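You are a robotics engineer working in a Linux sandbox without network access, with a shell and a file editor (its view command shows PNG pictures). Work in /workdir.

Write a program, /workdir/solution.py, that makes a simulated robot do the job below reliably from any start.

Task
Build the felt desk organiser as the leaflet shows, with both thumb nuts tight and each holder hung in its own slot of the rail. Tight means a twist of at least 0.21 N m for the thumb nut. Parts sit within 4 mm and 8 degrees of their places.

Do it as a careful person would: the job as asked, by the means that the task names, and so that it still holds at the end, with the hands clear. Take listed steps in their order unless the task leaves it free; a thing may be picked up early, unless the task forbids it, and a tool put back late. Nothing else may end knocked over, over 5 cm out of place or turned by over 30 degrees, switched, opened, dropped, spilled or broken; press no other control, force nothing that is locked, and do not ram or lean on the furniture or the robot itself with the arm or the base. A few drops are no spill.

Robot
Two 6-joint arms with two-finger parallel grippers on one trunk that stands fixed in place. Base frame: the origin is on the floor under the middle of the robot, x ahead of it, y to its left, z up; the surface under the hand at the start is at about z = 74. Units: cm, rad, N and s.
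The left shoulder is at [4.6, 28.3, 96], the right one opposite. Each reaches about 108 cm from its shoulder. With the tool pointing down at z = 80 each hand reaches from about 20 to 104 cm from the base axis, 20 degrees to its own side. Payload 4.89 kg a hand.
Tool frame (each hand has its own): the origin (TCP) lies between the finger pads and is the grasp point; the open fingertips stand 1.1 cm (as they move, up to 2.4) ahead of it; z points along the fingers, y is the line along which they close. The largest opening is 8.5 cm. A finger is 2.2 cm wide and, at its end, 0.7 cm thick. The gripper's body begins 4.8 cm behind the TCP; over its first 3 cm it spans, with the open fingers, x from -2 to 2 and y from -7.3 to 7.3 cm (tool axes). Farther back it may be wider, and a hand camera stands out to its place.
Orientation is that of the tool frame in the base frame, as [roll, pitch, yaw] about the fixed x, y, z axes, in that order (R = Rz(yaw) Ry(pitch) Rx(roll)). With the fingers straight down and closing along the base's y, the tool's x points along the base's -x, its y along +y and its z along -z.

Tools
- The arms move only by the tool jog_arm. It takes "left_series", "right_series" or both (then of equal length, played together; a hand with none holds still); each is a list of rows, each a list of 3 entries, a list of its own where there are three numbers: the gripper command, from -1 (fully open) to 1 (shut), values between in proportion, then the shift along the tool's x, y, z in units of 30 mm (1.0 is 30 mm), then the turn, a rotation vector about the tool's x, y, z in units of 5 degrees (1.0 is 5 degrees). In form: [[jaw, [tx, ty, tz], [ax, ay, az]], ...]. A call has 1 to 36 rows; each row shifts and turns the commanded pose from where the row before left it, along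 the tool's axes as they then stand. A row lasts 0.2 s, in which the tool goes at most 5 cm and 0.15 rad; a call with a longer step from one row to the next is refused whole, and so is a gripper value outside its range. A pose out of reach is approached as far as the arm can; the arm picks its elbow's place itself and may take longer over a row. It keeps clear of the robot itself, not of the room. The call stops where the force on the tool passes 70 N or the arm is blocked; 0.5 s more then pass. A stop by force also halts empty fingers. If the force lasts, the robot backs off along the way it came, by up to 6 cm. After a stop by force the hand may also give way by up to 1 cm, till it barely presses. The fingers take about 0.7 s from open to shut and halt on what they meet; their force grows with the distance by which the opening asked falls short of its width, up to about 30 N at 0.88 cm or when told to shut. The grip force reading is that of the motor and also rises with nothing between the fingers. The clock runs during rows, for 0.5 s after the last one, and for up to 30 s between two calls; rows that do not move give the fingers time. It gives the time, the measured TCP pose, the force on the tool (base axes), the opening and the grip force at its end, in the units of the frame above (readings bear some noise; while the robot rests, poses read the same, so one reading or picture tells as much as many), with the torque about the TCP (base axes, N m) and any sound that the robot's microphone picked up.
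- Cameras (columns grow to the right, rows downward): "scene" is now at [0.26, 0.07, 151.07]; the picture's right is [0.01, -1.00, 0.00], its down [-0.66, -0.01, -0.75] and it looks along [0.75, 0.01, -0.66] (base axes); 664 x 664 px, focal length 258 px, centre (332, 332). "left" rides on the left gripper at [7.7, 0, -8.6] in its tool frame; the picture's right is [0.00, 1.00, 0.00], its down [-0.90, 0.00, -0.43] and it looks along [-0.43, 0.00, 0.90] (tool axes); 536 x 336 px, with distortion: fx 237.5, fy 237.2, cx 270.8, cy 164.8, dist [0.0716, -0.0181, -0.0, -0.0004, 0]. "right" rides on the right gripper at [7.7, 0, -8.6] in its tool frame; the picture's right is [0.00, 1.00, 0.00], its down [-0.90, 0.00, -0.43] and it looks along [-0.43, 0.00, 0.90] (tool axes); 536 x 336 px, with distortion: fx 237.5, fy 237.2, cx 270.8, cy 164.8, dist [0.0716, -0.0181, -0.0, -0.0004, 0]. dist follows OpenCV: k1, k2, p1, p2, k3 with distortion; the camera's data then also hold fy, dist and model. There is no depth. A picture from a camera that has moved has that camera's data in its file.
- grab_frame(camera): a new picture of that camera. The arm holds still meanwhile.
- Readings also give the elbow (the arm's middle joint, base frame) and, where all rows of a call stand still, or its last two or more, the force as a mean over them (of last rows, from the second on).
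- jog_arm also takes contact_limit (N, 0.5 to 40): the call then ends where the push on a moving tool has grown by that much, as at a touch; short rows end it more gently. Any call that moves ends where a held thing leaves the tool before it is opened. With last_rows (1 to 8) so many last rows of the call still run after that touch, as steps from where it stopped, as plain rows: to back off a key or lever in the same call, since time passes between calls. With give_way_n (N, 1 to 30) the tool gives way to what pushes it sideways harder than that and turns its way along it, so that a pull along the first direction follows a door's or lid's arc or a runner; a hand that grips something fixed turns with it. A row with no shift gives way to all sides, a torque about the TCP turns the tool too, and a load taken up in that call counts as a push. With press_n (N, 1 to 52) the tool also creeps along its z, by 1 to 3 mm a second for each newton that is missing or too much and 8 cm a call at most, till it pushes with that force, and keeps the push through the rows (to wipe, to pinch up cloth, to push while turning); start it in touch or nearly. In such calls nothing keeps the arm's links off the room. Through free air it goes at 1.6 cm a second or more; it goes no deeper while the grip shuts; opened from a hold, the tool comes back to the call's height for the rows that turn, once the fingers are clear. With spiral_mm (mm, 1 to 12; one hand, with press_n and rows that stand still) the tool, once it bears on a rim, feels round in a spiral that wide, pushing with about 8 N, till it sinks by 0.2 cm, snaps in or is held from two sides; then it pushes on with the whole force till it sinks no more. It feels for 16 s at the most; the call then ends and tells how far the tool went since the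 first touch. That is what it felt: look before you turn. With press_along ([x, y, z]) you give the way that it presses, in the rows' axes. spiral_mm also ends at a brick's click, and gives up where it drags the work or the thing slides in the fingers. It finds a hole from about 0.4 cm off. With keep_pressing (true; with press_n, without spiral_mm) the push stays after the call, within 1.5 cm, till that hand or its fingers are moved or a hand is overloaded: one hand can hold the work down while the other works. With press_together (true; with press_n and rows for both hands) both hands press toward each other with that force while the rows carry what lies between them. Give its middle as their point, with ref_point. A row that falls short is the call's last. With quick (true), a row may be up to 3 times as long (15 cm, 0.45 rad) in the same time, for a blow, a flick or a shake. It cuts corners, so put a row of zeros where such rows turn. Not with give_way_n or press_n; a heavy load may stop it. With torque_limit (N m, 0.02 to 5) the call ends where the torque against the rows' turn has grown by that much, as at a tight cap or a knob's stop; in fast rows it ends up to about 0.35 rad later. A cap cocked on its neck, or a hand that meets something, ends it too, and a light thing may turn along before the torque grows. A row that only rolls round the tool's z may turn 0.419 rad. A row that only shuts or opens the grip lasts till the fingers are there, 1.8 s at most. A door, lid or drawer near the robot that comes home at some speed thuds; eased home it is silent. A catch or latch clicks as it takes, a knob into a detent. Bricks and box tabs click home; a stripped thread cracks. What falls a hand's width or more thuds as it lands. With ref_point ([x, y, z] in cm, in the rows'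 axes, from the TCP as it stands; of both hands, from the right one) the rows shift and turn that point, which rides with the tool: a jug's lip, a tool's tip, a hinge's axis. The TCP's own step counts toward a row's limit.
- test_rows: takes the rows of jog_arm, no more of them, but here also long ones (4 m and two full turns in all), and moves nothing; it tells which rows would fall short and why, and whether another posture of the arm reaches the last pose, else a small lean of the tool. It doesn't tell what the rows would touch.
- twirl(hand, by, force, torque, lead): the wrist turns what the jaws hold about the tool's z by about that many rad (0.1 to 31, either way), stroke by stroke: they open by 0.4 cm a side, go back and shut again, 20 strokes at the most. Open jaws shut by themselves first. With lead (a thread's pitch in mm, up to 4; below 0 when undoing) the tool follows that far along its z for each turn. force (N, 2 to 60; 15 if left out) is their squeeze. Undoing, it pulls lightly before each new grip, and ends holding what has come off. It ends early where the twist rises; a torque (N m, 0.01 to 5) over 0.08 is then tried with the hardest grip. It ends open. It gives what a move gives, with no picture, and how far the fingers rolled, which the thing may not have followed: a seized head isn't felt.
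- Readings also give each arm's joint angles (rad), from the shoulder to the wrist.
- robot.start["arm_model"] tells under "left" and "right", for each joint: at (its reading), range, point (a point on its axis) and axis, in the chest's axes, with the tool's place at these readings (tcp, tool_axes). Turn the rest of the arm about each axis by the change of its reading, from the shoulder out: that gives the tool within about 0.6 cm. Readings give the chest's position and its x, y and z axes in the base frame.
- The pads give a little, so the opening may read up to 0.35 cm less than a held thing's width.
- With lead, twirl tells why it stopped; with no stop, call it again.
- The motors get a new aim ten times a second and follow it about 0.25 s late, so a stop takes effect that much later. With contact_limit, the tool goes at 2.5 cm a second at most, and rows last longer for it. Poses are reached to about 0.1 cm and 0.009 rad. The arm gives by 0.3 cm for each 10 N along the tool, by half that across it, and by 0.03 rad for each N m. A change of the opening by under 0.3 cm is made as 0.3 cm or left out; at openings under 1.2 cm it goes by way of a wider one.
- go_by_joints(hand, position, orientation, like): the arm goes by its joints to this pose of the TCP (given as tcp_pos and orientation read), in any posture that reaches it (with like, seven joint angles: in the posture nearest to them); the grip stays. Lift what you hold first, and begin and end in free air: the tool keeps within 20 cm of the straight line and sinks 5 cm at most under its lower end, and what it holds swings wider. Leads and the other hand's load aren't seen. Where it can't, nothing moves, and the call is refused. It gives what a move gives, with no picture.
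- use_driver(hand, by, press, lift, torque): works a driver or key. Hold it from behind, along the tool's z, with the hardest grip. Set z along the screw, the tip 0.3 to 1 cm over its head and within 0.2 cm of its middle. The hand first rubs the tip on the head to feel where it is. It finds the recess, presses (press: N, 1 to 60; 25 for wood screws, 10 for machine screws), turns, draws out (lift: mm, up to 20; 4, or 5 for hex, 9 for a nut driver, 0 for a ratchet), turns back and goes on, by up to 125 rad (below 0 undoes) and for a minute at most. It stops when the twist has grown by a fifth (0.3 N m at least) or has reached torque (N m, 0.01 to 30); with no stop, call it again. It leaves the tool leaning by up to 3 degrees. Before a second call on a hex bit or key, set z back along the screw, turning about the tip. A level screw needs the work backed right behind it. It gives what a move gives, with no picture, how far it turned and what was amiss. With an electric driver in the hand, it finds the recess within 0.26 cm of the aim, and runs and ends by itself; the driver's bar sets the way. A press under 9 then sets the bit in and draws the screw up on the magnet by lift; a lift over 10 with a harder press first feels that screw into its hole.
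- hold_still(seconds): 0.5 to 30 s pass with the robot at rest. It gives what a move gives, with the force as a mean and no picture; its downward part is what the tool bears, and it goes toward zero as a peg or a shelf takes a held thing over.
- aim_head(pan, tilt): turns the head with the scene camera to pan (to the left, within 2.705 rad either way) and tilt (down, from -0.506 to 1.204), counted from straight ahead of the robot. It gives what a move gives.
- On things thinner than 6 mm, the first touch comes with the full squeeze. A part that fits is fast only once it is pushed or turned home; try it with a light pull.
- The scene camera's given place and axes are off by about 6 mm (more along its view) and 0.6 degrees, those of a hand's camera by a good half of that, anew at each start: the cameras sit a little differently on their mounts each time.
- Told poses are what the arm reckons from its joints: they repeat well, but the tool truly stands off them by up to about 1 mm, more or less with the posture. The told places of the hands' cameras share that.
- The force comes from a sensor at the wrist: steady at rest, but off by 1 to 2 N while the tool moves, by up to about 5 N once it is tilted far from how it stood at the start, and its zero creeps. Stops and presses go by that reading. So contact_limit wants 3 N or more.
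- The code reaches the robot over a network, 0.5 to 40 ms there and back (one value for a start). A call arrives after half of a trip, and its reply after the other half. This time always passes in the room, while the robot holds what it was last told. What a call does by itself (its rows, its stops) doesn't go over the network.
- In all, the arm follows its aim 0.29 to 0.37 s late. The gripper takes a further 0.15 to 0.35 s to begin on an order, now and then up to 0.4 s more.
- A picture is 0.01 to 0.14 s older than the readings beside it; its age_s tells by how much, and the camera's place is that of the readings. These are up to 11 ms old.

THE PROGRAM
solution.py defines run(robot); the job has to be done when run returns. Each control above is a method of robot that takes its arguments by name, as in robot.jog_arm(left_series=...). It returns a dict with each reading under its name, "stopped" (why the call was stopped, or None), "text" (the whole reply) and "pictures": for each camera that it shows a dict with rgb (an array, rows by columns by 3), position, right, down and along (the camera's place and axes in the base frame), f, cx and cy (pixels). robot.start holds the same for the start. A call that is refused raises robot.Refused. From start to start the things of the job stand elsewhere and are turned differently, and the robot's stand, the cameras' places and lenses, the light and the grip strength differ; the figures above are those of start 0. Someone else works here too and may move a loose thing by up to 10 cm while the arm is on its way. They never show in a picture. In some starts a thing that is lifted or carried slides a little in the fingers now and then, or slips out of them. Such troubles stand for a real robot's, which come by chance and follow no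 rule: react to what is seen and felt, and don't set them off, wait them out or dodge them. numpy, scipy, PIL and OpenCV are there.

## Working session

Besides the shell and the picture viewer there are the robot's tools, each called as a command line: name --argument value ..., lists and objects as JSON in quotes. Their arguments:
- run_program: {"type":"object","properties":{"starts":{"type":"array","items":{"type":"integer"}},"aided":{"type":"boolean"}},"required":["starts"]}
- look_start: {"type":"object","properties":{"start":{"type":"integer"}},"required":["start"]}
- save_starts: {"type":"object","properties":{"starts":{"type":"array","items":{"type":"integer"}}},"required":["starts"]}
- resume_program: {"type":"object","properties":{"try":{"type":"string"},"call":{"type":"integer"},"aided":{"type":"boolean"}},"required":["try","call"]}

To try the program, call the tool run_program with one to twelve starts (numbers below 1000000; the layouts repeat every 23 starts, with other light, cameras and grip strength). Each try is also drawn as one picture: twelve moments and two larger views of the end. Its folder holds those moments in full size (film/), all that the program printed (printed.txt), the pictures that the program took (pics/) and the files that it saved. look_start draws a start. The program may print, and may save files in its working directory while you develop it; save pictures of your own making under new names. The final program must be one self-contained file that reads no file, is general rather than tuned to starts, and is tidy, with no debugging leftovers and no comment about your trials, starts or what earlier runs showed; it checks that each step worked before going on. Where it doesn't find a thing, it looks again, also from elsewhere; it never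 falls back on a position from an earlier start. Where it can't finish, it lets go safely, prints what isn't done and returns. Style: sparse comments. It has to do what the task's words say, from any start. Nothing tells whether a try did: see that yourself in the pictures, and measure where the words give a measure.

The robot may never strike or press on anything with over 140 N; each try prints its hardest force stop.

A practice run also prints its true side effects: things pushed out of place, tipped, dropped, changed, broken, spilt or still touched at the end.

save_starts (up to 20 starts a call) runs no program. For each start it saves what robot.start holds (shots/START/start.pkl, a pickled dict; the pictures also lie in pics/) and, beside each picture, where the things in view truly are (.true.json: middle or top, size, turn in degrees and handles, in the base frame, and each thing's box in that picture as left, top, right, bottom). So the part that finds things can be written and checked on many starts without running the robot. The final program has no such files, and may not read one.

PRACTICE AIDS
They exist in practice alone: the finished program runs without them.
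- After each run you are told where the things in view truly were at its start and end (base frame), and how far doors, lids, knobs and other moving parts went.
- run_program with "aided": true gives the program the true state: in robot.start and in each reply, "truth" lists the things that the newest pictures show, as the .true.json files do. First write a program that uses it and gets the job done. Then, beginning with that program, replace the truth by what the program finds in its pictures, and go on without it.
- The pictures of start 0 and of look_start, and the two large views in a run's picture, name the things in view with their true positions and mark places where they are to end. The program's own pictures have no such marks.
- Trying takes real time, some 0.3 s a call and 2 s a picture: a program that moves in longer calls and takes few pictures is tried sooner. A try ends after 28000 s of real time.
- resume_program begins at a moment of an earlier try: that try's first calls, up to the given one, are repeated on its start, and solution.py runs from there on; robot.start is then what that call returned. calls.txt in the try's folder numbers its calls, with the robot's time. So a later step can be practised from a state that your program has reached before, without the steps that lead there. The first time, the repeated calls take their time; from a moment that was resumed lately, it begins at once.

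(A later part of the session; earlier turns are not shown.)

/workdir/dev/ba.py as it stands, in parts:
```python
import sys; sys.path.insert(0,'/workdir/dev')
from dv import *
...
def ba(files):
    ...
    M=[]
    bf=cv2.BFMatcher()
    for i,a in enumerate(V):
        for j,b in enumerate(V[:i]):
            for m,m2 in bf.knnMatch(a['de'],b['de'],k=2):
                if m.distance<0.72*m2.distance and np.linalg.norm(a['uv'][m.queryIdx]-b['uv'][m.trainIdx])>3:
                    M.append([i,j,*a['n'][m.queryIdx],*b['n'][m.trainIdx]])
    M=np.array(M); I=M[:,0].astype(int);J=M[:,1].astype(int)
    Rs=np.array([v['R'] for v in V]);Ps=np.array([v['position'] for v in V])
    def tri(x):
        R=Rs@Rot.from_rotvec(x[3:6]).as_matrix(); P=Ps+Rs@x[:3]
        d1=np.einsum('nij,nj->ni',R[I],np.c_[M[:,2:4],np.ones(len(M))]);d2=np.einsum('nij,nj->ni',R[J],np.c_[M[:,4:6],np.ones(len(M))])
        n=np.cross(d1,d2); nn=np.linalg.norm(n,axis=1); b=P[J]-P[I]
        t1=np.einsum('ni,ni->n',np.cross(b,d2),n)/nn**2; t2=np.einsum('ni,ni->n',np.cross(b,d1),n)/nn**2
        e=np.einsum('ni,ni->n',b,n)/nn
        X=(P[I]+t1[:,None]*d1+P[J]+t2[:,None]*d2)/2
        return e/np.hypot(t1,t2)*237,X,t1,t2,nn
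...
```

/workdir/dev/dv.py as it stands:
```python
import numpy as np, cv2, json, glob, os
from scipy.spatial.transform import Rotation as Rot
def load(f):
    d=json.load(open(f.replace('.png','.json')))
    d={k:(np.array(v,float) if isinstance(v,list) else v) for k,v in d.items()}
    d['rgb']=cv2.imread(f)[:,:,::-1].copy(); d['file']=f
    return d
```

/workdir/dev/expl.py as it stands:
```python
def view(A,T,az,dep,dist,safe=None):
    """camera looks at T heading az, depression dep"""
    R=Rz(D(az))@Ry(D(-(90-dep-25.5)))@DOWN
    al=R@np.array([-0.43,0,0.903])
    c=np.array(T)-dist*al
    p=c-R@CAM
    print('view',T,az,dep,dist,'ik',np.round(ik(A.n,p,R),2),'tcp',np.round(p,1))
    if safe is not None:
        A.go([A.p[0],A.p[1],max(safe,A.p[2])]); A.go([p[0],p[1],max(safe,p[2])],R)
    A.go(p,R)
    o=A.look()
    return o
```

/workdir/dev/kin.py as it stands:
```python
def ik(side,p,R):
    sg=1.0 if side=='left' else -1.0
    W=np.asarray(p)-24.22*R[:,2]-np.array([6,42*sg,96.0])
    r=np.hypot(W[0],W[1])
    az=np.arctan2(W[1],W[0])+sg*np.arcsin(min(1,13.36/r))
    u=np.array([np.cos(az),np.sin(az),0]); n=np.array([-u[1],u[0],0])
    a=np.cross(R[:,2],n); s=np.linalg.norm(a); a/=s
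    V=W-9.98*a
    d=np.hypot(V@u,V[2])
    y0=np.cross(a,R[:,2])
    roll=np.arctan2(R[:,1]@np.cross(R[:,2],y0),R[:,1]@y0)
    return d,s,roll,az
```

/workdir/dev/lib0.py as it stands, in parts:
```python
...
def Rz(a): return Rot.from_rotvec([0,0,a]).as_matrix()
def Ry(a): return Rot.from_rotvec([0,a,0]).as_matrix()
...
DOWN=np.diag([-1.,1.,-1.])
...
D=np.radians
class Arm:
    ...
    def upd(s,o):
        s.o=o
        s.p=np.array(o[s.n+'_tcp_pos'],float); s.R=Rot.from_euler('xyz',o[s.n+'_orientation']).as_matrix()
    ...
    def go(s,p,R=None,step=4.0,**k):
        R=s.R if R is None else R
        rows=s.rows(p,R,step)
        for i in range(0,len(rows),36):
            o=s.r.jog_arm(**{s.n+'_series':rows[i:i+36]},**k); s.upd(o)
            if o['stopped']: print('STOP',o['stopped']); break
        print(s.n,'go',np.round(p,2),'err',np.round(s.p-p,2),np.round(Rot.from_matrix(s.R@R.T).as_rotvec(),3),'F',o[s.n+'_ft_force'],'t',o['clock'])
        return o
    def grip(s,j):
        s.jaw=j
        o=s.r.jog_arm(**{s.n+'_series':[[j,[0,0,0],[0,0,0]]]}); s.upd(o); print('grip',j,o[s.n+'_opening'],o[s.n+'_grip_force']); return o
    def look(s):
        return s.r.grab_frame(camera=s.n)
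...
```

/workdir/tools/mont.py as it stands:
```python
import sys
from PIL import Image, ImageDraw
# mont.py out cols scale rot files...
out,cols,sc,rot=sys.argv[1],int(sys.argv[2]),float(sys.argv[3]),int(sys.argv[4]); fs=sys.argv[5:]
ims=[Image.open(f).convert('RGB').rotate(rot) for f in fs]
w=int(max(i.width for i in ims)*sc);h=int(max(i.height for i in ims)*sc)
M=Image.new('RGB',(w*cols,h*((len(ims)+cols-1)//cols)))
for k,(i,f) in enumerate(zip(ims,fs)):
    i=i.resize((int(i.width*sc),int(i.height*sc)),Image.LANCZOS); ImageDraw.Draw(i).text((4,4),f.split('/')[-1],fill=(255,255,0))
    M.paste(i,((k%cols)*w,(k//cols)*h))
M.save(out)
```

```bash
cd /workdir; cat > dev/meas.py <<'E'
import sys; sys.path.insert(0,'/workdir/dev')
from dv import *
from scipy.optimize import least_squares
def pose(x,y,z,yaw):
    T=np.eye(4);T[:3,:3]=Rot.from_rotvec([0,0,yaw]).as_matrix();T[:3,3]=x,y,z;return T
class Shot:
    def __init__(s,pic,name):
        s.name=name; s.rgb=pic['rgb']; s.img=pic['rgb'].astype(np.float32); s.file=pic.get('file')
        u,_,vt=np.linalg.svd(np.array([pic['right'],pic['down'],pic['along']]).T); s.R0=u@vt; s.p0=np.array(pic['position'])
        s.f=np.array([pic['f'],pic.get('fy',pic['f'])]); s.c=np.array([pic['cx'],pic['cy']]); s.k=pic.get('dist',np.zeros(5))
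    def place(s,m): return s.R0@Rot.from_rotvec(m[3:]).as_matrix(), s.p0+s.R0@m[:3]
    def project(s,X,m):
        R,p=s.place(m); c=(X-p)@R; z=np.maximum(c[:,2],0.5); x=c[:,0]/z;y=c[:,1]/z; r=np.minimum(x*x+y*y,2.5); k=s.k
        g=1+r*(k[0]+r*(k[1]+r*k[4]))
        return np.c_[x*g+2*k[2]*x*y+k[3]*(r+2*x*x),y*g+k[2]*(r+2*y*y)+2*k[3]*x*y]*s.f+s.c, c[:,2]
def seg(a,b,n):
    a=np.array(a,float);b=np.array(b,float);t=(np.arange(n)+1)/(n+1); d=b-a
    return np.c_[a+t[:,None]*d,np.tile(d/np.linalg.norm(d),(n,1))]
def ring(c,r,n):
    t=np.arange(n)*2*np.pi/n
    return np.c_[c[0]+r*np.cos(t),c[1]+r*np.sin(t),np.full(n,c[2]),-np.sin(t),np.cos(t),0*t]
def rect(x0,x1,y0,y1,z,nx,ny,r=0):
    return np.r_[seg([x0+r,y0,z],[x1-r,y0,z],nx),seg([x0+r,y1,z],[x1-r,y1,z],nx),seg([x0,y0+r,z],[x0,y1-r,z],ny),seg([x1,y0+r,z],[x1,y1-r,z],ny)]
def hidden(P,eye,boxes,eps=0.04):
    d=eye-P; d=np.where(abs(d)<1e-9,1e-9,d); out=np.zeros(len(P),bool)
    for b in boxes:
        b=np.array(b,float).reshape(3,2); t0=(b[:,0]+eps-P)/d;t1=(b[:,1]-eps-P)/d
        lo=np.minimum(t0,t1).max(1);hi=np.maximum(t0,t1).min(1)
        out|=(hi>np.maximum(lo,0))&(lo<1)
    return out
def fingers(uv):
    u=abs(uv[:,0]-271);v=uv[:,1]
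    return ((v>192)&(u>72+np.maximum(0,v-235)*0.3)&(u<120+(v-192)*1.2))|(v>315)|((v>262)&(u>100))
def measure(sh,uv,n,L):
    o=np.arange(-L-1,L+1.01,0.5); t=np.c_[-n[:,1],n[:,0]]
    prof=0
    for k in (-1.5,0,1.5):
        q=(uv+k*t)[:,None]+o[None,:,None]*n[:,None]
        prof=prof+cv2.remap(sh.img,q[...,0].astype('f4'),q[...,1].astype('f4'),cv2.INTER_CUBIC)/3
    g=np.linalg.norm(prof[:,2:]-prof[:,:-2],axis=2); o=o[1:-1]
    a,b,c=g[:,:-2],g[:,1:-1],g[:,2:]; pk=(b>=a)&(b>c)&(b>5)
    off=o[1:-1]+0.25*(a-c)/np.minimum(a-2*b+c,-1e-6)
    sc=np.where(pk,np.sqrt(b)*np.exp(-0.5*(o[1:-1]/(0.6*L))**2),0); i=sc.argmax(1); r=np.arange(len(i))
    return off[r,i],np.where(pk[r,i],b[r,i],0)
def edges(model,P,T,sh,m):
    M=model(P); E=M['E']; eye=T[:3,:3].T@(sh.place(m)[1]-T[:3,3])
    for (cx,cy,r,z0,z1,n) in M.get('cyl',[]):
        d=eye[:2]-[cx,cy]; D=np.linalg.norm(d); a=np.arctan2(d[1],d[0]); b=np.arccos(min(1,r/D))
        for sg in (1,-1):
            q=[cx+r*np.cos(a+sg*b),cy+r*np.sin(a+sg*b)]; E=np.r_[E,seg(q+[z0],q+[z1],n)]
    return E,eye,M['B']
def solve(objs,shots,P,free,Ls=(5,4,3,2,2,1.5),pri={}):
    """objs: list of (model,posefn,files or None)"""
    def mount(P,sh): return np.array([P[sh.name+str(i)] for i in range(6)])
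    for L in Ls:
        C=[]
        for oi,(model,pf) in enumerate(objs):
            for sh in shots:
                m=mount(P,sh);T=pf(P)
                E,eye,B=edges(model,P,T,sh,m); X=E[:,:3]@T[:3,:3].T+T[:3,3]
                uv,z=sh.project(X,m); u2,_=sh.project(X+0.05*E[:,3:]@T[:3,:3].T,m)
                t=u2-uv; tl=np.linalg.norm(t,axis=1)+1e-9; n=np.c_[-t[:,1],t[:,0]]/tl[:,None]
                ok=(z>3)&(z<ZMAX)&(uv[:,0]>8)&(uv[:,0]<528)&(uv[:,1]>8)&(uv[:,1]<328)&~fingers(uv)&~hidden(E[:,:3],eye,B)&(tl*z/237/0.05>0.3)
                for oj,(m2,pf2) in enumerate(objs):
                    if oj!=oi and ok.any():
                        T2=pf2(P); ok&=~hidden((X-T2[:3,3])@T2[:3,:3],T2[:3,:3].T@(sh.place(m)[1]-T2[:3,3]),m2(P)['B'],-0.05)
                if ok.sum()<6: continue
                idx=np.nonzero(ok)[0]; off,g=measure(sh,uv[idx],n[idx],L); k=g>0; idx=idx[k]
                C.append((oi,sh,idx,uv[idx]+off[k,None]*n[idx],n[idx],np.sqrt(np.minimum(g[k],40)/40)))
        def res(x):
            Q=dict(P);Q.update(zip(free,x)); out=[]; cache={}
            for oi,sh,idx,q,n,w in C:
                model,pf=objs[oi];T=pf(Q);m=mount(Q,sh)
                if oi not in cache: cache[oi]=model(Q)
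                E,_,_=edges(lambda _:cache[oi],Q,T,sh,m); uv,_=sh.project(E[idx,:3]@T[:3,:3].T+T[:3,3],m)
                out.append(((uv-q)*n).sum(1)*w)
            return np.concatenate(out)
        x=np.array([P[k] for k in free],float); r=res(x)
        J=np.array([(res(x+1e-4*e)-r)/1e-4 for e in np.eye(len(x))]).T; dx=np.zeros(len(x))
        for it in range(8):
            e=r+J@dx; w=1/(1+(e/(0.25*L))**2); H=J.T@(J*w[:,None])+np.eye(len(x))*3; dx=-np.linalg.solve(H,J.T@(w*r))
        P.update(zip(free,x+dx))
    e=r+J@dx
    print('n',len(e),'med',np.median(abs(e)).round(3))
    return dict(zip(free,np.sqrt(np.diag(np.linalg.inv(H)))*0.5))
ZMAX=32
def overlay(objs,sh,P,cen,half,sc):
    m=np.array([P[sh.name+str(i)] for i in range(6)])
    c=sh.project(np.array([cen],float),m)[0][0].round().astype(int)
    im=cv2.warpAffine(sh.rgb,np.array([[sc,0,-(c[0]-half)*sc],[0,sc,-(c[1]-half)*sc]],float),(2*half*sc,2*half*sc),flags=cv2.INTER_CUBIC)
    im=(255*(im/255.)**0.7).astype('uint8')
    for model,pf in objs:
        T=pf(P);E,eye,B=edges(model,P,T,sh,m); ok=~hidden(E[:,:3],eye,B); uv,z=sh.project(E[ok,:3]@T[:3,:3].T+T[:3,3],m)
        for q in (uv[z>2]-(c-half))*sc:
            if abs(q).max()<3000: cv2.circle(im,(int(q[0]*16),int(q[1]*16)),20,(255,0,255),-1,cv2.LINE_AA,4)
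    return im[::-1,::-1]
def grid(ims,cols,out):
    while len(ims)%cols: ims.append(ims[0]*0)
    cv2.imwrite(out,np.vstack([np.hstack(ims[i:i+cols]) for i in range(0,len(ims),cols)])[:,:,::-1])
E
cat > dev/m1.py <<'E'
from meas import *
import pickle
shots=[Shot(load(f),f[:-4].split('_')[-1]) for f in sorted(glob.glob('/workdir/runs/004_start0/pics/*.png')) if 'scene' not in f and '000' not in f]
S={int(s.file.split('/')[-1][:3]):s for s in shots}
P={}
for n,v in (('left',[.111,.21,-.158,.003,-.0015,-.0057]),('right',[.13,.111,-.32,.0012,-.0042,.0005])):
    for i in range(6): P[n+str(i)]=v[i]
def obj(n,x,y,z,yaw,off=(0,0)):
    T=pose(x,y,z,np.radians(yaw)); p=T@[off[0],off[1],0,1]
    P.update({n+'x':p[0],n+'y':p[1],n+'z':z,n+'a':np.radians(yaw)})
    return lambda P:pose(P[n+'x'],P[n+'y'],P[n+'z'],P[n+'a'])
def hookE(P,h):
    w,d,z,zt,t=P['hw'],P['hd'],h-P['hz'],h-P['hl'],P['ht']
    E=[seg([-w,d,z],[w,d,z],8),seg([-w,d,zt],[w,d,zt],8)]
    for x in (-w,w): E+=[seg([x,0,z],[x,d,z],3),seg([x,d,z],[x,d,zt],4),seg([x,d-t,z-P['hb']],[x,d-t,zt],3),seg([x,0,z-P['hb']],[x,d-t,z-P['hb']],2),seg([x,d,zt],[x,d-t,zt],1)]
    return E,[(-w,w,0,d,z-P['hb'],z),(-w,w,d-t,d,zt,z)]
def holder(n):
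    def m(P):
        w,d,h,t=P[n+'w'],P[n+'d'],P[n+'h'],P['wall']
        E,B=hookE(P,h)
        E+=[rect(-w,w,-d,0,h-0.05,12,10,.4),rect(-w+t,w-t,-d+t,-t,h-0.05,12,10,.3),rect(-w,w,-d,0,0.05,12,10,.4)]
        B+=[(-w,-w+t,-d,0,0,h-.05),(w-t,w,-d,0,0,h-.05),(-w,w,-d,-d+t,0,h-.05),(-w,w,-t,0,0,h-.05),(-w,w,-d,0,0,.2)]
        return dict(E=np.vstack(E),B=B)
    return m
def hook(P):
    w,d,h,t,h2,t0=P['kw'],P['kd'],P['kh'],P['kt'],P['kh2'],P['kt0']
    E,B=hookE(P,h+P['kdz'])
    E+=[rect(-w,w,-t,0,h,8,1),rect(-w,w,-d,-d+t,h2,8,1),rect(-w,w,-d,0,0,8,8)]
    for x in (-w,w): E+=[seg([x,0,0],[x,0,h],10),seg([x,-t,t0],[x,-t,h],10),seg([x,-d,0],[x,-d,h2],5),seg([x,-d+t,t0],[x,-d+t,h2],4),seg([x,-t,t0],[x,-d+t,t0],6)]
    B+=[(-w,w,-t,0,0,h),(-w,w,-d,0,0,t0),(-w,w,-d,-d+t,0,h2)]
    return dict(E=np.vstack(E),B=B)
P.update(hw=1.2,hd=.75,hz=.1,hl=1.3,ht=.3,hb=.3,wall=.22,cupw=2.3,cupd=4.15,cuph=7.5,dishw=2.3,dishd=3.95,dishh=3.2,markw=2.3,markd=2.75,markh=5.5,kw=1.4,kd=3.35,kh=5,kt=.4,kh2=2,kt0=.4,kdz=0)
def bar(P):
    l,w,h=P['bl'],P['bw'],P['bh']
    return dict(E=np.vstack([rect(-l,l,-w,w,h,50,6),rect(-l,l,-w,w,0,50,6),ring([P['bx'],0,h],P['br'],12),ring([-P['bx'],0,h],P['br'],12)]),B=[(-l,l,-w,w,0,h)])
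P.update(bl=16.7,bw=1.1,bh=1,bx=15.5,br=.37)
def rail(P):
    l,w,h,l2,f,s0,s1,sl=P['rl'],P['rw'],P['rh'],P['rl2'],P['rf'],P['rs0'],P['rs1'],P['rsl']
    E=[seg([-l,w,h],[l,w,h],50),seg([-l2,-f,h],[l2,-f,h],50),seg([-l,w,0],[l,w,0],30),seg([-l2,-f,P['rz']],[l2,-f,P['rz']],30)]
    for s in (-1,1): E+=[seg([s*l,w,h],[s*l,-w,h],4),seg([s*l,-w,h],[s*l2,-w,h],3),seg([s*l2,-w,h],[s*l2,-f,h],3),seg([s*l,w,0],[s*l,w,h],5),seg([s*l,-w,0],[s*l,-w,h],5),seg([s*l2,-f,P['rz']],[s*l2,-f,h],4)]
    for k in (-1.5,-.5,.5,1.5): E+=[rect(k*P['rp']-sl,k*P['rp']+sl,-s1,-s0,h,8,2)]
    return dict(E=np.vstack(E),B=[(-l,l,-w,w,0,h),(-l2,l2,-f,-w,P['rz'],h)])
P.update(rl=14.4,rw=.45,rh=2.4,rl2=13.45,rf=1.2,rs0=.45,rs1=.95,rsl=1.4,rp=6.4,rz=0.6)
def panel(n):
    def m(P):
        l,w,h=P['pl'],P['pw'],P[n+'h']
        E=[rect(-l,l,-w,w,h,40,3),rect(-l,l,-w,w,0,30,3)]+[seg([x,y,0],[x,y,h],8) for x in (-l,l) for y in (-w,w)]
        return dict(E=np.vstack(E),B=[(-l,l,-w,w,0,h)])
    return m
P.update(pl=14.4,pw=.45,wideh=7.2,narrowh=5)
def post(P):
    b,f,g,w,gw,h=P['ob'],P['of'],P['og'],P['ow'],P['ogw'],P['oh']
    E=[ring([0,0,h],P['or'],12),seg([-b,-w,h],[-b,w,h],6),seg([g,-gw,h],[g,gw,h],4),seg([-b,-w,0],[-b,w,0],5)]
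    for s in (-1,1): E+=[seg([-b,s*w,h],[f,s*w,h],7),seg([f,s*w,h],[f,s*gw,h],2),seg([g,s*gw,h],[f,s*gw,h],3),seg([-b,s*w,0],[-b,s*w,h],20),seg([f,s*w,0],[f,s*w,h],20),seg([-b,s*w,0],[f,s*w,0],5),seg([f,s*P['ogw2'],0],[f,s*P['ogw2'],h-1],15)]
    return dict(E=np.vstack(E),B=[(-b,g,-w,w,0,h),(g,f,gw,w,0,h),(g,f,-w,-gw,0,h)])
P.update(ob=1.0,of=1.8,og=1.0,ow=1.1,ogw=.7,ogw2=.52,oh=15.3); P['or']=.36
def base(P):
    l,b,f,h,rl,rw,rh=P['al'],P['ab'],P['af'],P['ah'],P['arl'],P['arw'],P['arh']
    E=[rect(-l,l,-f,b,h,40,14,1),rect(-l,l,-f,b,0,40,14,1),rect(-rl,rl,-rw,rw,rh,40,3),rect(-rl,rl,-rw,rw,h,40,3)]
    for s in (-1,1): E+=[ring([s*P['arx'],0,P['aro']],P['arr'],8)]
    return dict(E=np.vstack(E),B=[(-l,l,-f,b,0,h),(-rl,rl,-rw,rw,0,rh)]+[(s*P['arx']-.25,s*P['arx']+.25,-.25,.25,0,P['aro']) for s in (-1,1)],cyl=[(s*P['arx'],0,P['arr'],1,17,25) for s in (-1,1)])
P.update(al=17.25,ab=3,af=7,ah=.8,arl=14.4,arw=.45,arh=1.3,arx=15.5,arr=.3,aro=18)
def nut(P): return dict(E=np.vstack([ring([0,0,1.6],P['nr'],24)]),B=[])
P.update(nr=1.37)
O=dict(cup=(holder('cup'),obj('cup',77.5,-34.7,74,-103,(0,1.7))),dish=(holder('dish'),obj('dish',70,12.1,74,168,(0,1.6))),mark=(holder('mark'),obj('mark',67.9,-16.9,74,174,(0,1.0))),
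 hook=(hook,obj('hook',69.3,3.2,74,-14,(0,1.3))),bar=(bar,obj('bar',78.8,20.4,74,0)),rail=(rail,obj('rail',88.2,27.7,74.8,3,(0,.38))),wide=(panel('wide'),obj('wide',87.8,37,74.8,3)),narrow=(panel('narrow'),obj('narrow',88,32.6,74.8,3)),
 p1=(post,obj('p1',94.9,-28.8,75.8,-97,(-.4,0))),p2=(post,obj('p2',94.1,-35.3,75.8,-97,(-.4,0))),base=(base,obj('base',88.2,-3.3,74,-99,(0,2))),nut=(nut,obj('nut',73.2,-5.2,74,0)))
if __name__=='__main__':
    objs=list(O.values())
    cal=[n+str(i) for n in ('left','right') for i in range(6)]
    poses=[n+c for n in O for c in 'xya' if n+c!='nuta']
    dims=[k for k in P if k not in cal and k[:-1] not in O or k[:-1] in O and k[-1] in 'wdh']
    solve(objs,shots,P,poses,(4,3))
    solve(objs,shots,P,poses+cal,(3,2))
    sd=solve(objs,shots,P,poses+cal+dims,(3,2,1.5))
    print({k:round(float(P[k]),3) for k in dims}); print({k:round(float(P[k]),4) for k in cal})
    print({k:round(float(P[k] if k[-1]!='a' else np.degrees(P[k])),2) for k in poses})
    pickle.dump(P,open('/tmp/P.pkl','wb'))
E
cd dev; time python3 m1.py
```

```text
n 12027 med 0.395
n 11913 med 0.356
n 11810 med 0.225
{'hw': 1.194, 'hd': 0.739, 'hz': 0.065, 'hl': 1.582, 'ht': 0.319, 'hb': 0.012, 'wall': 0.149, 'cupw': 2.284, 'cupd': 4.136, 'cuph': 7.467, 'dishw': 2.274, 'dishd': 3.941, 'dishh': 3.239, 'markw': 2.294, 'markd': 2.776, 'markh': 5.434, 'kw': 1.385, 'kd': 3.323, 'kh': 4.96, 'kt': 0.362, 'kh2': 2.282, 'kt0': 0.571, 'kdz': 0.092, 'bl': 16.651, 'bw': 1.089, 'bh': 1.004, 'bx': 15.461, 'br': 0.368, 'rl': 14.373, 'rw': 0.46, 'rh': 2.379, 'rl2': 13.362, 'rf': 1.172, 'rs0': 0.465, 'rs1': 0.983, 'rsl': 1.459, 'rp': 6.535, 'rz': -0.129, 'pl': 14.365, 'pw': 0.44, 'wideh': 7.125, 'narrowh': 4.81, 'ob': 0.997, 'of': 1.799, 'og': 0.987, 'ow': 1.095, 'ogw': 0.735, 'ogw2': 0.486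, 'oh': 15.225, 'or': 0.344, 'al': 17.265, 'ab': 3.151, 'af': 6.812, 'ah': 0.85, 'arl': 14.495, 'arw': 0.42, 'arh': 1.565, 'arx': 15.554, 'arr': 0.291, 'aro': 17.969, 'nr': 1.351}
{'left0': 0.1347, 'left1': 0.1904, 'left2': -0.1656, 'left3': 0.0019, 'left4': -0.0024, 'left5': -0.0063, 'right0': 0.0733, 'right1': 0.0883, 'right2': -0.3841, 'right3': 0.0005, 'right4': -0.0014, 'right5': -0.002}
{'cupx': 79.22, 'cupy': -35.1, 'cupa': -103.47, 'dishx': 69.61, 'dishy': 10.66, 'disha': 167.98, 'markx': 67.84, 'marky': -17.92, 'marka': 174.3, 'hookx': 69.63, 'hooky': 4.6, 'hooka': -14.05, 'barx': 78.75, 'bary': 20.52, 'bara': -0.3, 'railx': 88.1, 'raily': 28.16, 'raila': 2.81, 'widex': 87.67, 'widey': 37.1, 'widea': 2.67, 'narrowx': 87.89, 'narrowy': 32.66, 'narrowa': 2.84, 'p1x': 94.95, 'p1y': -28.43, 'p1a': -95.95, 'p2x': 94.21, 'p2y': -34.9, 'p2a': -96.54, 'basex': 89.98, 'basey': -3.51, 'basea': -98.59, 'nutx': 73.17, 'nuty': -5.19}
real	0m18.553s
user	0m19.011s
sys	0m0.345s
```

```bash
cd /workdir/dev; cat > m2.py <<'E'
from m1 import *
P.update(pickle.load(open('/tmp/P.pkl','rb')))
objs=list(O.values())
def W(n,p): return (O[n][1](P)@[*p,1])[:3]
ims=[overlay(objs,S[i],P,W(n,p),h,int(240/h)) for i,n,p,h in [(30,'hook',(0,0,4),40),(110,'mark',(0,0,5),40),(134,'cup',(0,0,7),40),(15,'dish',(0,0,3),40),
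 (59,'rail',(-12,0,2.4),40),(64,'rail',(-14,0,1.4),40),(69,'rail',(-12,0,2),40),(93,'base',(-15,0,1),40),
 (98,'base',(-15.5,0,17),30),(148,'p2',(0,0,15),30),(157,'p2',(0,0,14),40),(166,'base',(15,0,1),40)]]
grid(ims,4,'/workdir/view/a.png')
E
python3 m2.py
```

```text
(no output)
```

View /workdir/view/a.png

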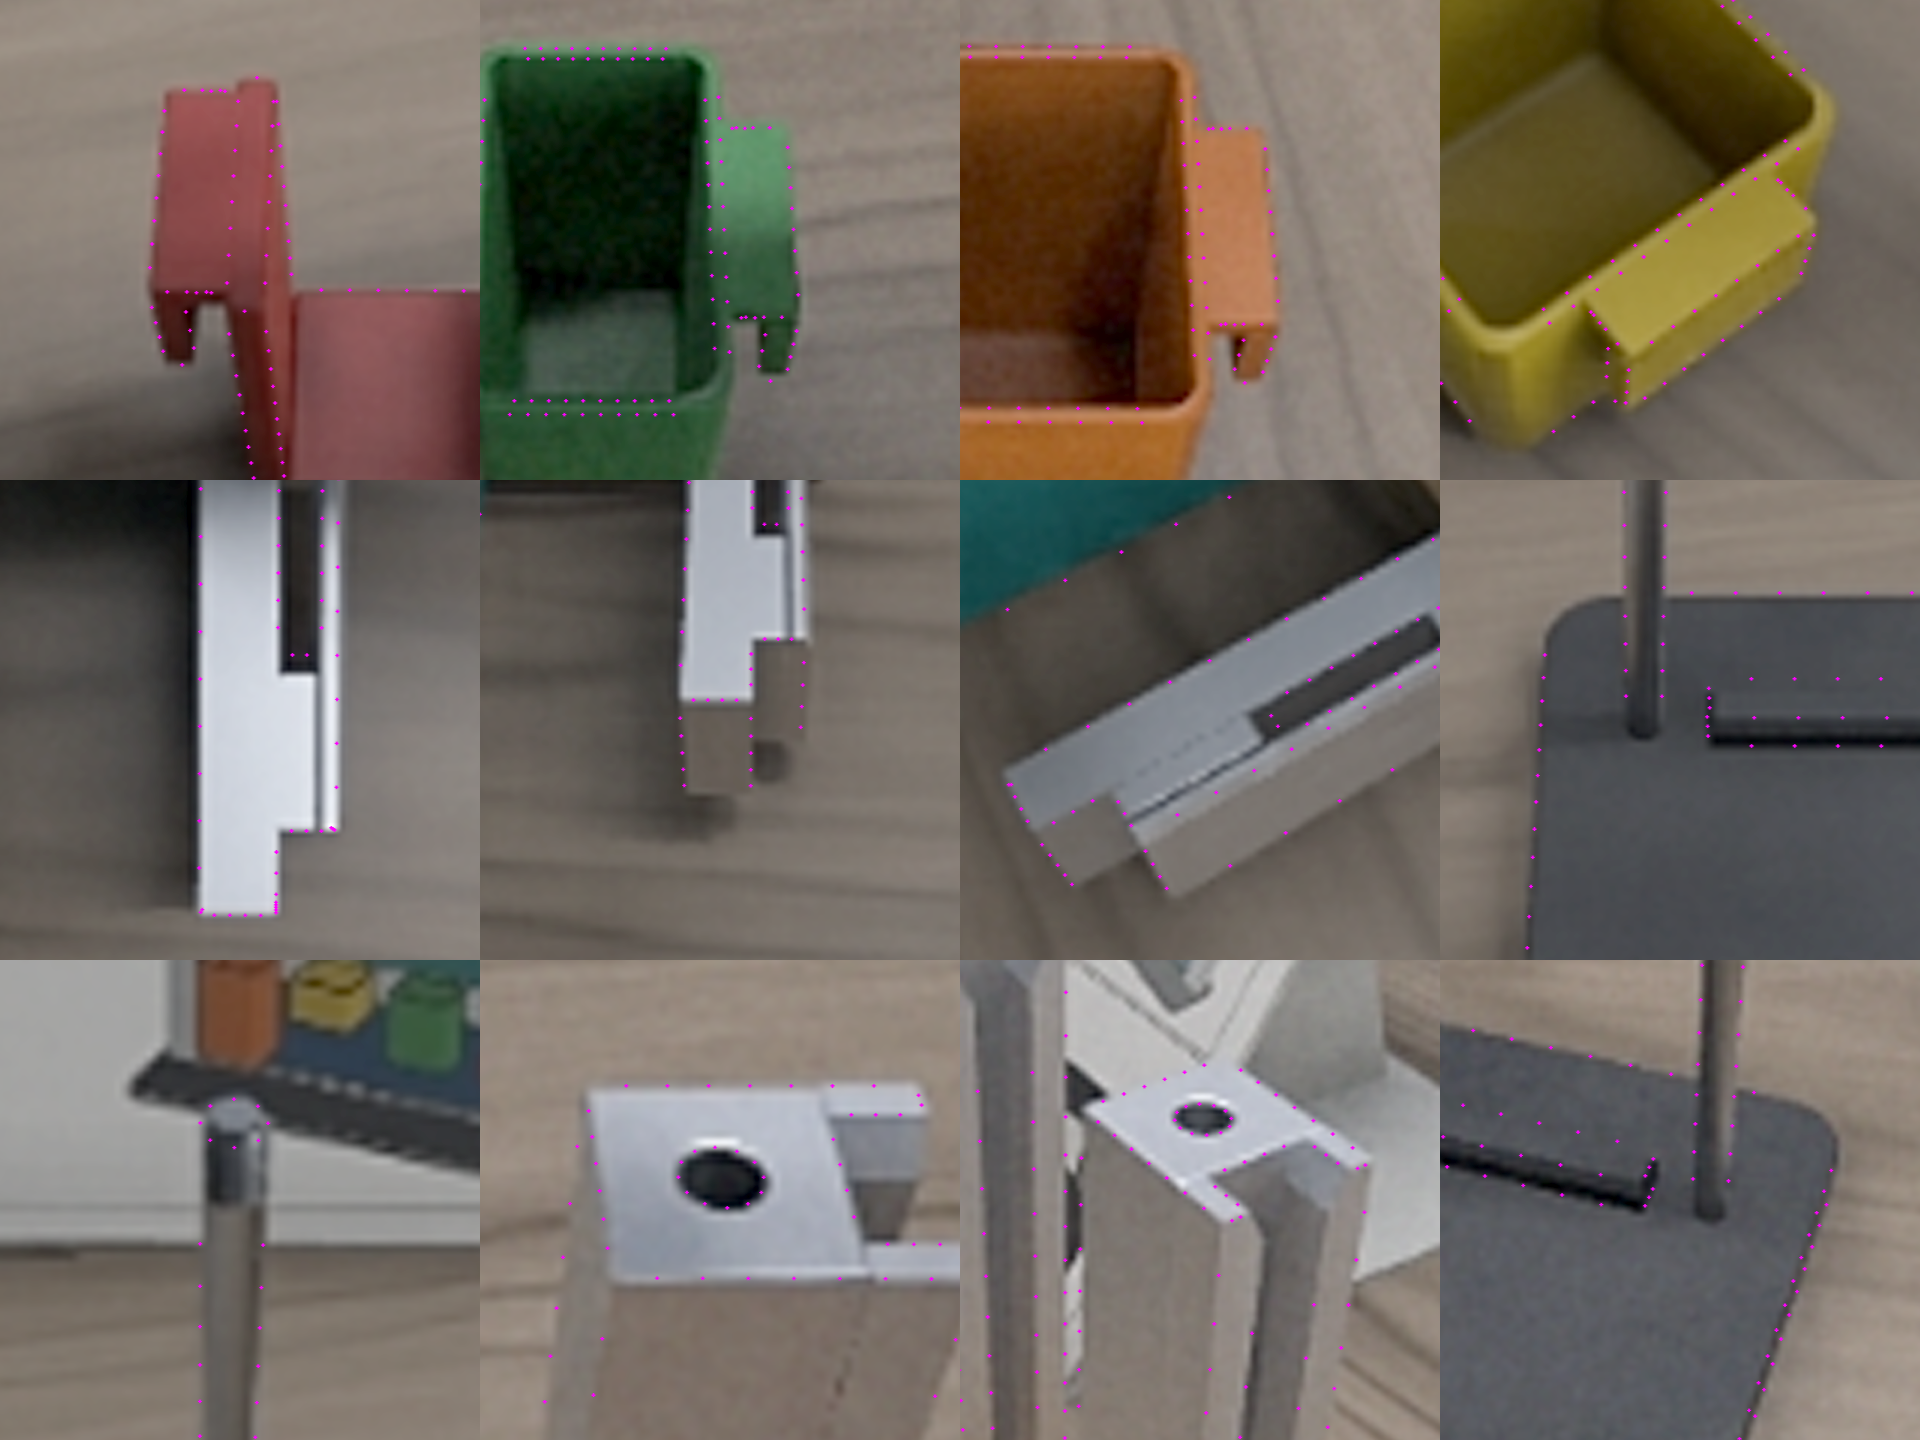

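```bash
cd /workdir
cat >> dev/lib0.py <<'E'
def both(L,Rr,pl,Rl,pr,Rr_,n,**k):
    ser={}
    for A,p,R in ((L,pl,Rl),(Rr,pr,Rr_)):
        w=Rot.from_matrix(A.R.T@R).as_rotvec(); d=np.array(p)-A.p; out=[];Rc=A.R.copy()
        for i in range(n):
            out.append([A.jaw,list(map(float,Rc.T@d/n/3)),list(map(float,w/n/D(5)))]); Rc=Rc@Rot.from_rotvec(w/n).as_matrix()
        ser[A.n+'_series']=out
    o=L.r.jog_arm(**ser,**k); L.upd(o); Rr.upd(o)
    print('both',o['stopped'],np.round(L.p-pl,2),np.round(Rr.p-pr,2),o['left_ft_force'],o['right_ft_force'],o['left_opening'],o['right_opening'],o['clock'])
    return o
def tr(o,name):
    for t in o['truth']:
        if t['name']==name: print('   truth',name,t['centre'],t['yaw'],t['tilt'],t['foot_top_z'])
def jaw(w): return 1-2*w/8.5
E
cat dev/lib0.py dev/kin.py dev/expl.py - > solution.py <<'E'
def run(robot):
    L=Arm(robot,'left'); R=Arm(robot,'right')
    L.go([62,8,100],DOWN)
    R.go([62,-22,112],Rz(D(90))@Ry(D(-55))@DOWN); R.look()
    L.go([62,8,100],Rz(D(90))@DOWN); R.look()
    L.grip(jaw(2.2)); R.look()
    L.go([62,8,100],DOWN); R.look(); L.look()
    L.grip(-1)
    R.go([62,-25,105],DOWN)
    L.go([72,14,100],DOWN)
    def cam():
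        P=L.look()['pictures']['left']; return np.array(P['position']),np.array(P['along']),np.array(P['right'])
    c0=cam()
    for d in ([0,0,0],[0,0,0],[.01,0,0],[.01,0,0],[.02,0,0],[-.02,0,0],[0,.02,0],[0,-.02,0],[0,0,.02],[0,0,0]):
        o=robot.jog_arm(left_series=[[-1,d,[0,0,0]]]); c=cam()
        print(d,np.round(c[0]-c0[0],2),np.round(c[1]-c0[1],4),np.round(c[2]-c0[2],4),o['left_tcp_pos'],o['left_orientation'],o['clock'])
    L.upd(o)
    a=D(-98.6); ex=np.array([np.cos(a),np.sin(a),0]); c=np.array([90.0,-3.5,0])
    Rt=Rz(a+np.pi/2)@Ry(D(-50))@DOWN
    pl=c-15.55*ex+[0,0,82]; pr=c+15.55*ex+[0,0,82]
    back=-Rt[:,2]*10
    L.jaw=R.jaw=jaw(4)
    both(L,R,pl+back,Rt,pr+back,Rt,12); L.look(); R.look()
    both(L,R,pl,Rt,pr,Rt,6)
    L.jaw=R.jaw=1
    both(L,R,L.p,L.R,R.p,R.R,5); tr(L.look(),'organiser base'); R.look()
    for i in range(2):
        both(L,R,L.p+[-1.5,0,0],L.R,R.p+[-.5,0,0],R.R,6); 
    tr(L.look(),'organiser base')
    both(L,R,L.p+[0,0,1.5],L.R,R.p+[0,0,1.5],R.R,6); print(robot.hold_still(seconds=1)['text']);  tr(L.look(),'organiser base')
    both(L,R,L.p+[0,0,-1.5],L.R,R.p+[0,0,-1.5],R.R,6)
    L.jaw=R.jaw=jaw(4)
    both(L,R,L.p,L.R,R.p,R.R,5)
    both(L,R,L.p+back*1.5,L.R,R.p+back*1.5,R.R,6); tr(L.look(),'organiser base')
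E
```

```text
(no output)
```

run_program --starts '[0]' --aided true

```text
start 0: the program ran to its end; ended at 49 s after 51 calls; force stops 0; side effects: none; picture: runs/005_start0/film.png
truly, at the start (base frame, cm): organiser base middle [88.2, -3.3, 83.0], turned -99.0 degrees; grooved post middle [94.9, -28.8, 83.4], turned -97.0 degrees; grooved post middle [94.1, -35.3, 83.4], turned -97.0 degrees; wide felt panel middle [87.8, 37.0, 78.4], turned 3.0 degrees; narrow felt panel middle [88.0, 32.6, 77.3], turned 3.0 degrees; slotted rail middle [88.2, 27.7, 76.0], turned 3.0 degrees; top bar middle [78.8, 20.4, 74.5], turned 0.0 degrees; pen cup middle [77.5, -34.7, 77.7], turned -103.0 degrees; clip dish middle [70.0, 12.1, 75.6], turned 168.0 degrees; marker pocket middle [67.9, -16.9, 76.7], turned 174.0 degrees; cable hook middle [69.3, 3.2, 76.5], turned -14.0 degrees; thumb nut middle [63.9, -31.2, 74.8], turned 176.0 degrees; thumb nut middle [73.2, -5.2, 74.8], turned 82.0 degrees; peg holder middle [94.5, -31.9, 76.0], turned -97.0 degrees; slotted holder middle [88.0, 32.6, 75.1], turned -87.0 degrees
truly, at the end (base frame, cm): organiser base middle [87.2, -3.4, 83.0], turned -97.0 degrees; grooved post middle [94.9, -28.8, 83.4], turned -97.0 degrees; grooved post middle [94.1, -35.3, 83.4], turned -97.0 degrees; wide felt panel middle [87.8, 37.0, 78.4], turned 3.0 degrees; narrow felt panel middle [88.0, 32.6, 77.3], turned 3.0 degrees; slotted rail middle [88.2, 27.7, 76.0], turned 3.0 degrees; top bar middle [78.8, 20.4, 74.5], turned 0.0 degrees; pen cup middle [77.5, -34.7, 77.7], turned -103.0 degrees; clip dish middle [70.0, 12.1, 75.6], turned 168.0 degrees; marker pocket middle [67.9, -16.9, 76.7], turned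 174.0 degrees; cable hook middle [69.3, 3.2, 76.5], turned -14.0 degrees; thumb nut middle [63.9, -31.2, 74.8], turned 176.0 degrees; thumb nut middle [73.2, -5.2, 74.8], turned 82.0 degrees; slotted holder middle [88.0, 32.6, 75.1], turned -87.0 degrees; peg holder middle [94.5, -31.9, 76.0], turned -97.0 degrees; leaflet middle [113.5, -5.0, 87.3], turned -99.0 degrees
, 0.004, -3.138] 24.7
[0, 0.02, 0] [-0.16 -0.05  0.  ] [0.0019 0.0011 0.0009] [-0.0004  0.      0.0011] [71.92, 14.07, 100.07] [3.135, 0.004, -3.138] 25.6
[0, -0.02, 0] [-0.16 -0.05  0.  ] [0.0019 0.0011 0.0009] [-0.0004  0.      0.001 ] [71.92, 14.07, 100.07] [3.135, 0.004, -3.138] 26.5
[0, 0, 0.02] [-0.17 -0.04 -0.1 ] [0.0016 0.0013 0.0007] [-0.0004  0.      0.0011] [71.92, 14.07, 99.97] [3.135, 0.004, -3.138] 27.4
[0, 0, 0] [-0.17 -0.05 -0.1 ] [0.0017 0.0012 0.0008] [-0.0004  0.      0.0011] [71.92, 14.07, 99.98] [3.135, 0.004, -3.138] 28.3
both None [ 0.02 -0.23  0.02] [-0.03  0.01  0.  ] [-1.3, -0.9, -0.8] [-0.6, 1.9, -0.9] 3.96 4.0 31.3
both None [0.02 0.06 0.04] [-0.04  0.02 -0.08] [-2.0, -1.1, -0.8] [-0.7, 1.8, -1.0] 3.96 4.0 33.2
both None [ 0.01 -0.1  -0.01] [ 0.   -0.03 -0.02] [-1.9, -3.3, -1.2] [-0.1, 1.2, -1.0] 0.56 0.56 35.5
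   truth organiser base [88.2, -3.3, 83.0] -99.0 0 [74.0, 92.1]
both None [ 0.2   0.21 -0.02] [0.16 0.06 0.  ] [6.3, -0.9, 0.8] [3.5, 3.7, -1.6] 0.56 0.56 37.4
both None [0.01 0.04 0.  ] [ 0.04  0.   -0.02] [5.4, 1.9, 0.5] [4.5, 1.9, 0.1] 0.56 0.56 39.3
   truth organiser base [86.4, -3.2, 83.0] -95.0 0 [74.0, 92.1]
both None [-0.19 -0.11 -0.38] [-0.06 -0.11 -0.22] [-1.1, 2.8, -10.5] [-0.5, -0.7, -10.5] 0.56 0.56 41.1
clock: 42.7
left_tcp_pos: [89.42, 12.0, 83.2]
left_orientation: [3.135, 0.871, 2.988]
left_ft_force: [-1.1, 1.6, -9.6]
left_mean force: [-1.59, 2.76, -9.86]
left_moment: [-0.1, -0.19, 0.11]
left_opening: 0.56
left_grip_force: 28.3
left_joint angles: [0.208, 0.99, 0.0, 1.382, 3.243, 1.62, 0.035]
left_elbow: [40.61, 34.0, 119.29]
right_tcp_pos: [86.77, -18.94, 83.21]
right_orientation: [3.138, 0.871, 2.988]
right_ft_force: [-1.0, -2.5, -8.0]
right_mean force: [-1.05, -1.95, -10.0]
right_moment: [0.44, -0.06, 0.04]
right_opening: 0.56
right_grip_force: 28.6
right_joint angles: [0.192, 0.935, 0.0, 1.503, 3.281, 1.831, 0.227]
right_elbow: [39.38, -34.8, 121.2]
chest position: [0.05, 0.0, 96.01]
chest axes: [[1.0, 0.0, -0.0005], [0.0, 1.0, 0.0], [0.0005, 0.0, 1.0]]
head pan, tilt: [0.009, 0.719]
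   truth organiser base [85.9, -3.3, 83.8] -95.0 12 [73.9, 93.8]
both None [ 0.45 -0.01  1.25] [ 0.39 -0.03  1.15] [10.7, 1.3, 9.9] [8.8, -2.0, 9.5] 0.56 0.56 44.5
both None [-0.52 -0.09 -0.89] [-0.49  0.12 -0.87] [-1.4, -0.5, 0.0] [-1.0, 1.6, 0.0] 4.0 4.0 46.8
both None [-0.01  0.    0.03] [-0.02  0.04 -0.03] [-1.5, -0.8, -0.8] [-0.4, 1.9, -1.1] 4.0 4.0 48.7
   truth organiser base [87.2, -3.4, 83.0] -97.0 0 [74.0, 92.1]
```

```bash
cd /workdir; sed -n 1,20p runs/005_start0/printed.txt | cut -c1-200; P=runs/005_start0/pics; python3 tools/mont.py view/a.png 2 1.5 180 $(ls $P/*_right.png | sed -n 2,5p) $(ls $P/*_left.png | sed -n 2p) $(ls $P/*_right.png | sed -n 7p)
```

```text
left go [ 62   8 100] err [-0.03  0.05 -0.02] [ 0.006  0.002 -0.002] F [0.6, 0.6, 0.2] t 1.7
right go [ 62 -22 112] err [-0.01 -0.02  0.  ] [-0.002  0.002 -0.004] F [1.4, -0.8, -1.0] t 5.2
left go [ 62   8 100] err [-0.03  0.09 -0.02] [-0.007 -0.004  0.002] F [0.2, 0.2, -0.1] t 8.4
grip 0.48235294117647054 2.24 0.1
left go [ 62   8 100] err [ 0.03 -0.11 -0.01] [-0.002  0.005  0.004] F [0.5, 0.3, -0.4] t 13.2
grip -1 8.53 0.1
right go [ 62 -25 105] err [0.07 0.08 0.06] [-0.    -0.002  0.005] F [0.0, 0.3, -0.5] t 18.2
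left go [ 72  14 100] err [0.04 0.1  0.09] [ 0.006 -0.002  0.002] F [-0.1, -0.5, 0.3] t 19.5
[0, 0, 0] [-0.08 -0.04  0.  ] [0.0019 0.0014 0.0009] [-0.0003  0.      0.0013] [72.01, 14.07, 100.09] [3.135, 0.004, -3.138] 20.3
[0, 0, 0] [-0.08 -0.03  0.  ] [0.0019 0.0013 0.0009] [-0.0004  0.      0.0012] [72.01, 14.07, 100.09] [3.135, 0.004, -3.138] 21.2
[0.01, 0, 0] [-0.08 -0.03  0.  ] [0.0019 0.0013 0.0009] [-0.0004  0.      0.0013] [72.01, 14.07, 100.08] [3.135, 0.004, -3.138] 22.1
[0.01, 0, 0] [-0.08 -0.03  0.  ] [0.0019 0.0013 0.0009] [-0.0004  0.      0.0012] [72.01, 14.07, 100.09] [3.135, 0.004, -3.138] 23.0
[0.02, 0, 0] [-0.16 -0.05  0.  ] [0.0019 0.0011 0.0009] [-0.0004  0.      0.0011] [71.92, 14.06, 100.07] [3.135, 0.004, -3.138] 23.9
[-0.02, 0, 0] [-0.16 -0.05  0.  ] [0.0019 0.0011 0.0009] [-0.0004  0.      0.0011] [71.92, 14.07, 100.07] [3.135, 0.004, -3.138] 24.7
[0, 0.02, 0] [-0.16 -0.05  0.  ] [0.0019 0.0011 0.0009] [-0.0004  0.      0.0011] [71.92, 14.07, 100.07] [3.135, 0.004, -3.138] 25.6
[0, -0.02, 0] [-0.16 -0.05  0.  ] [0.0019 0.0011 0.0009] [-0.0004  0.      0.001 ] [71.92, 14.07, 100.07] [3.135, 0.004, -3.138] 26.5
[0, 0, 0.02] [-0.17 -0.04 -0.1 ] [0.0016 0.0013 0.0007] [-0.0004  0.      0.0011] [71.92, 14.07, 99.97] [3.135, 0.004, -3.138] 27.4
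[0, 0, 0] [-0.17 -0.05 -0.1 ] [0.0017 0.0012 0.0008] [-0.0004  0.      0.0011] [71.92, 14.07, 99.98] [3.135, 0.004, -3.138] 28.3
both None [ 0.02 -0.23  0.02] [-0.03  0.01  0.  ] [-1.3, -0.9, -0.8] [-0.6, 1.9, -0.9] 3.96 4.0 31.3
both None [0.02 0.06 0.04] [-0.04  0.02 -0.08] [-2.0, -1.1, -0.8] [-0.7, 1.8, -1.0] 3.96 4.0 33.2
```

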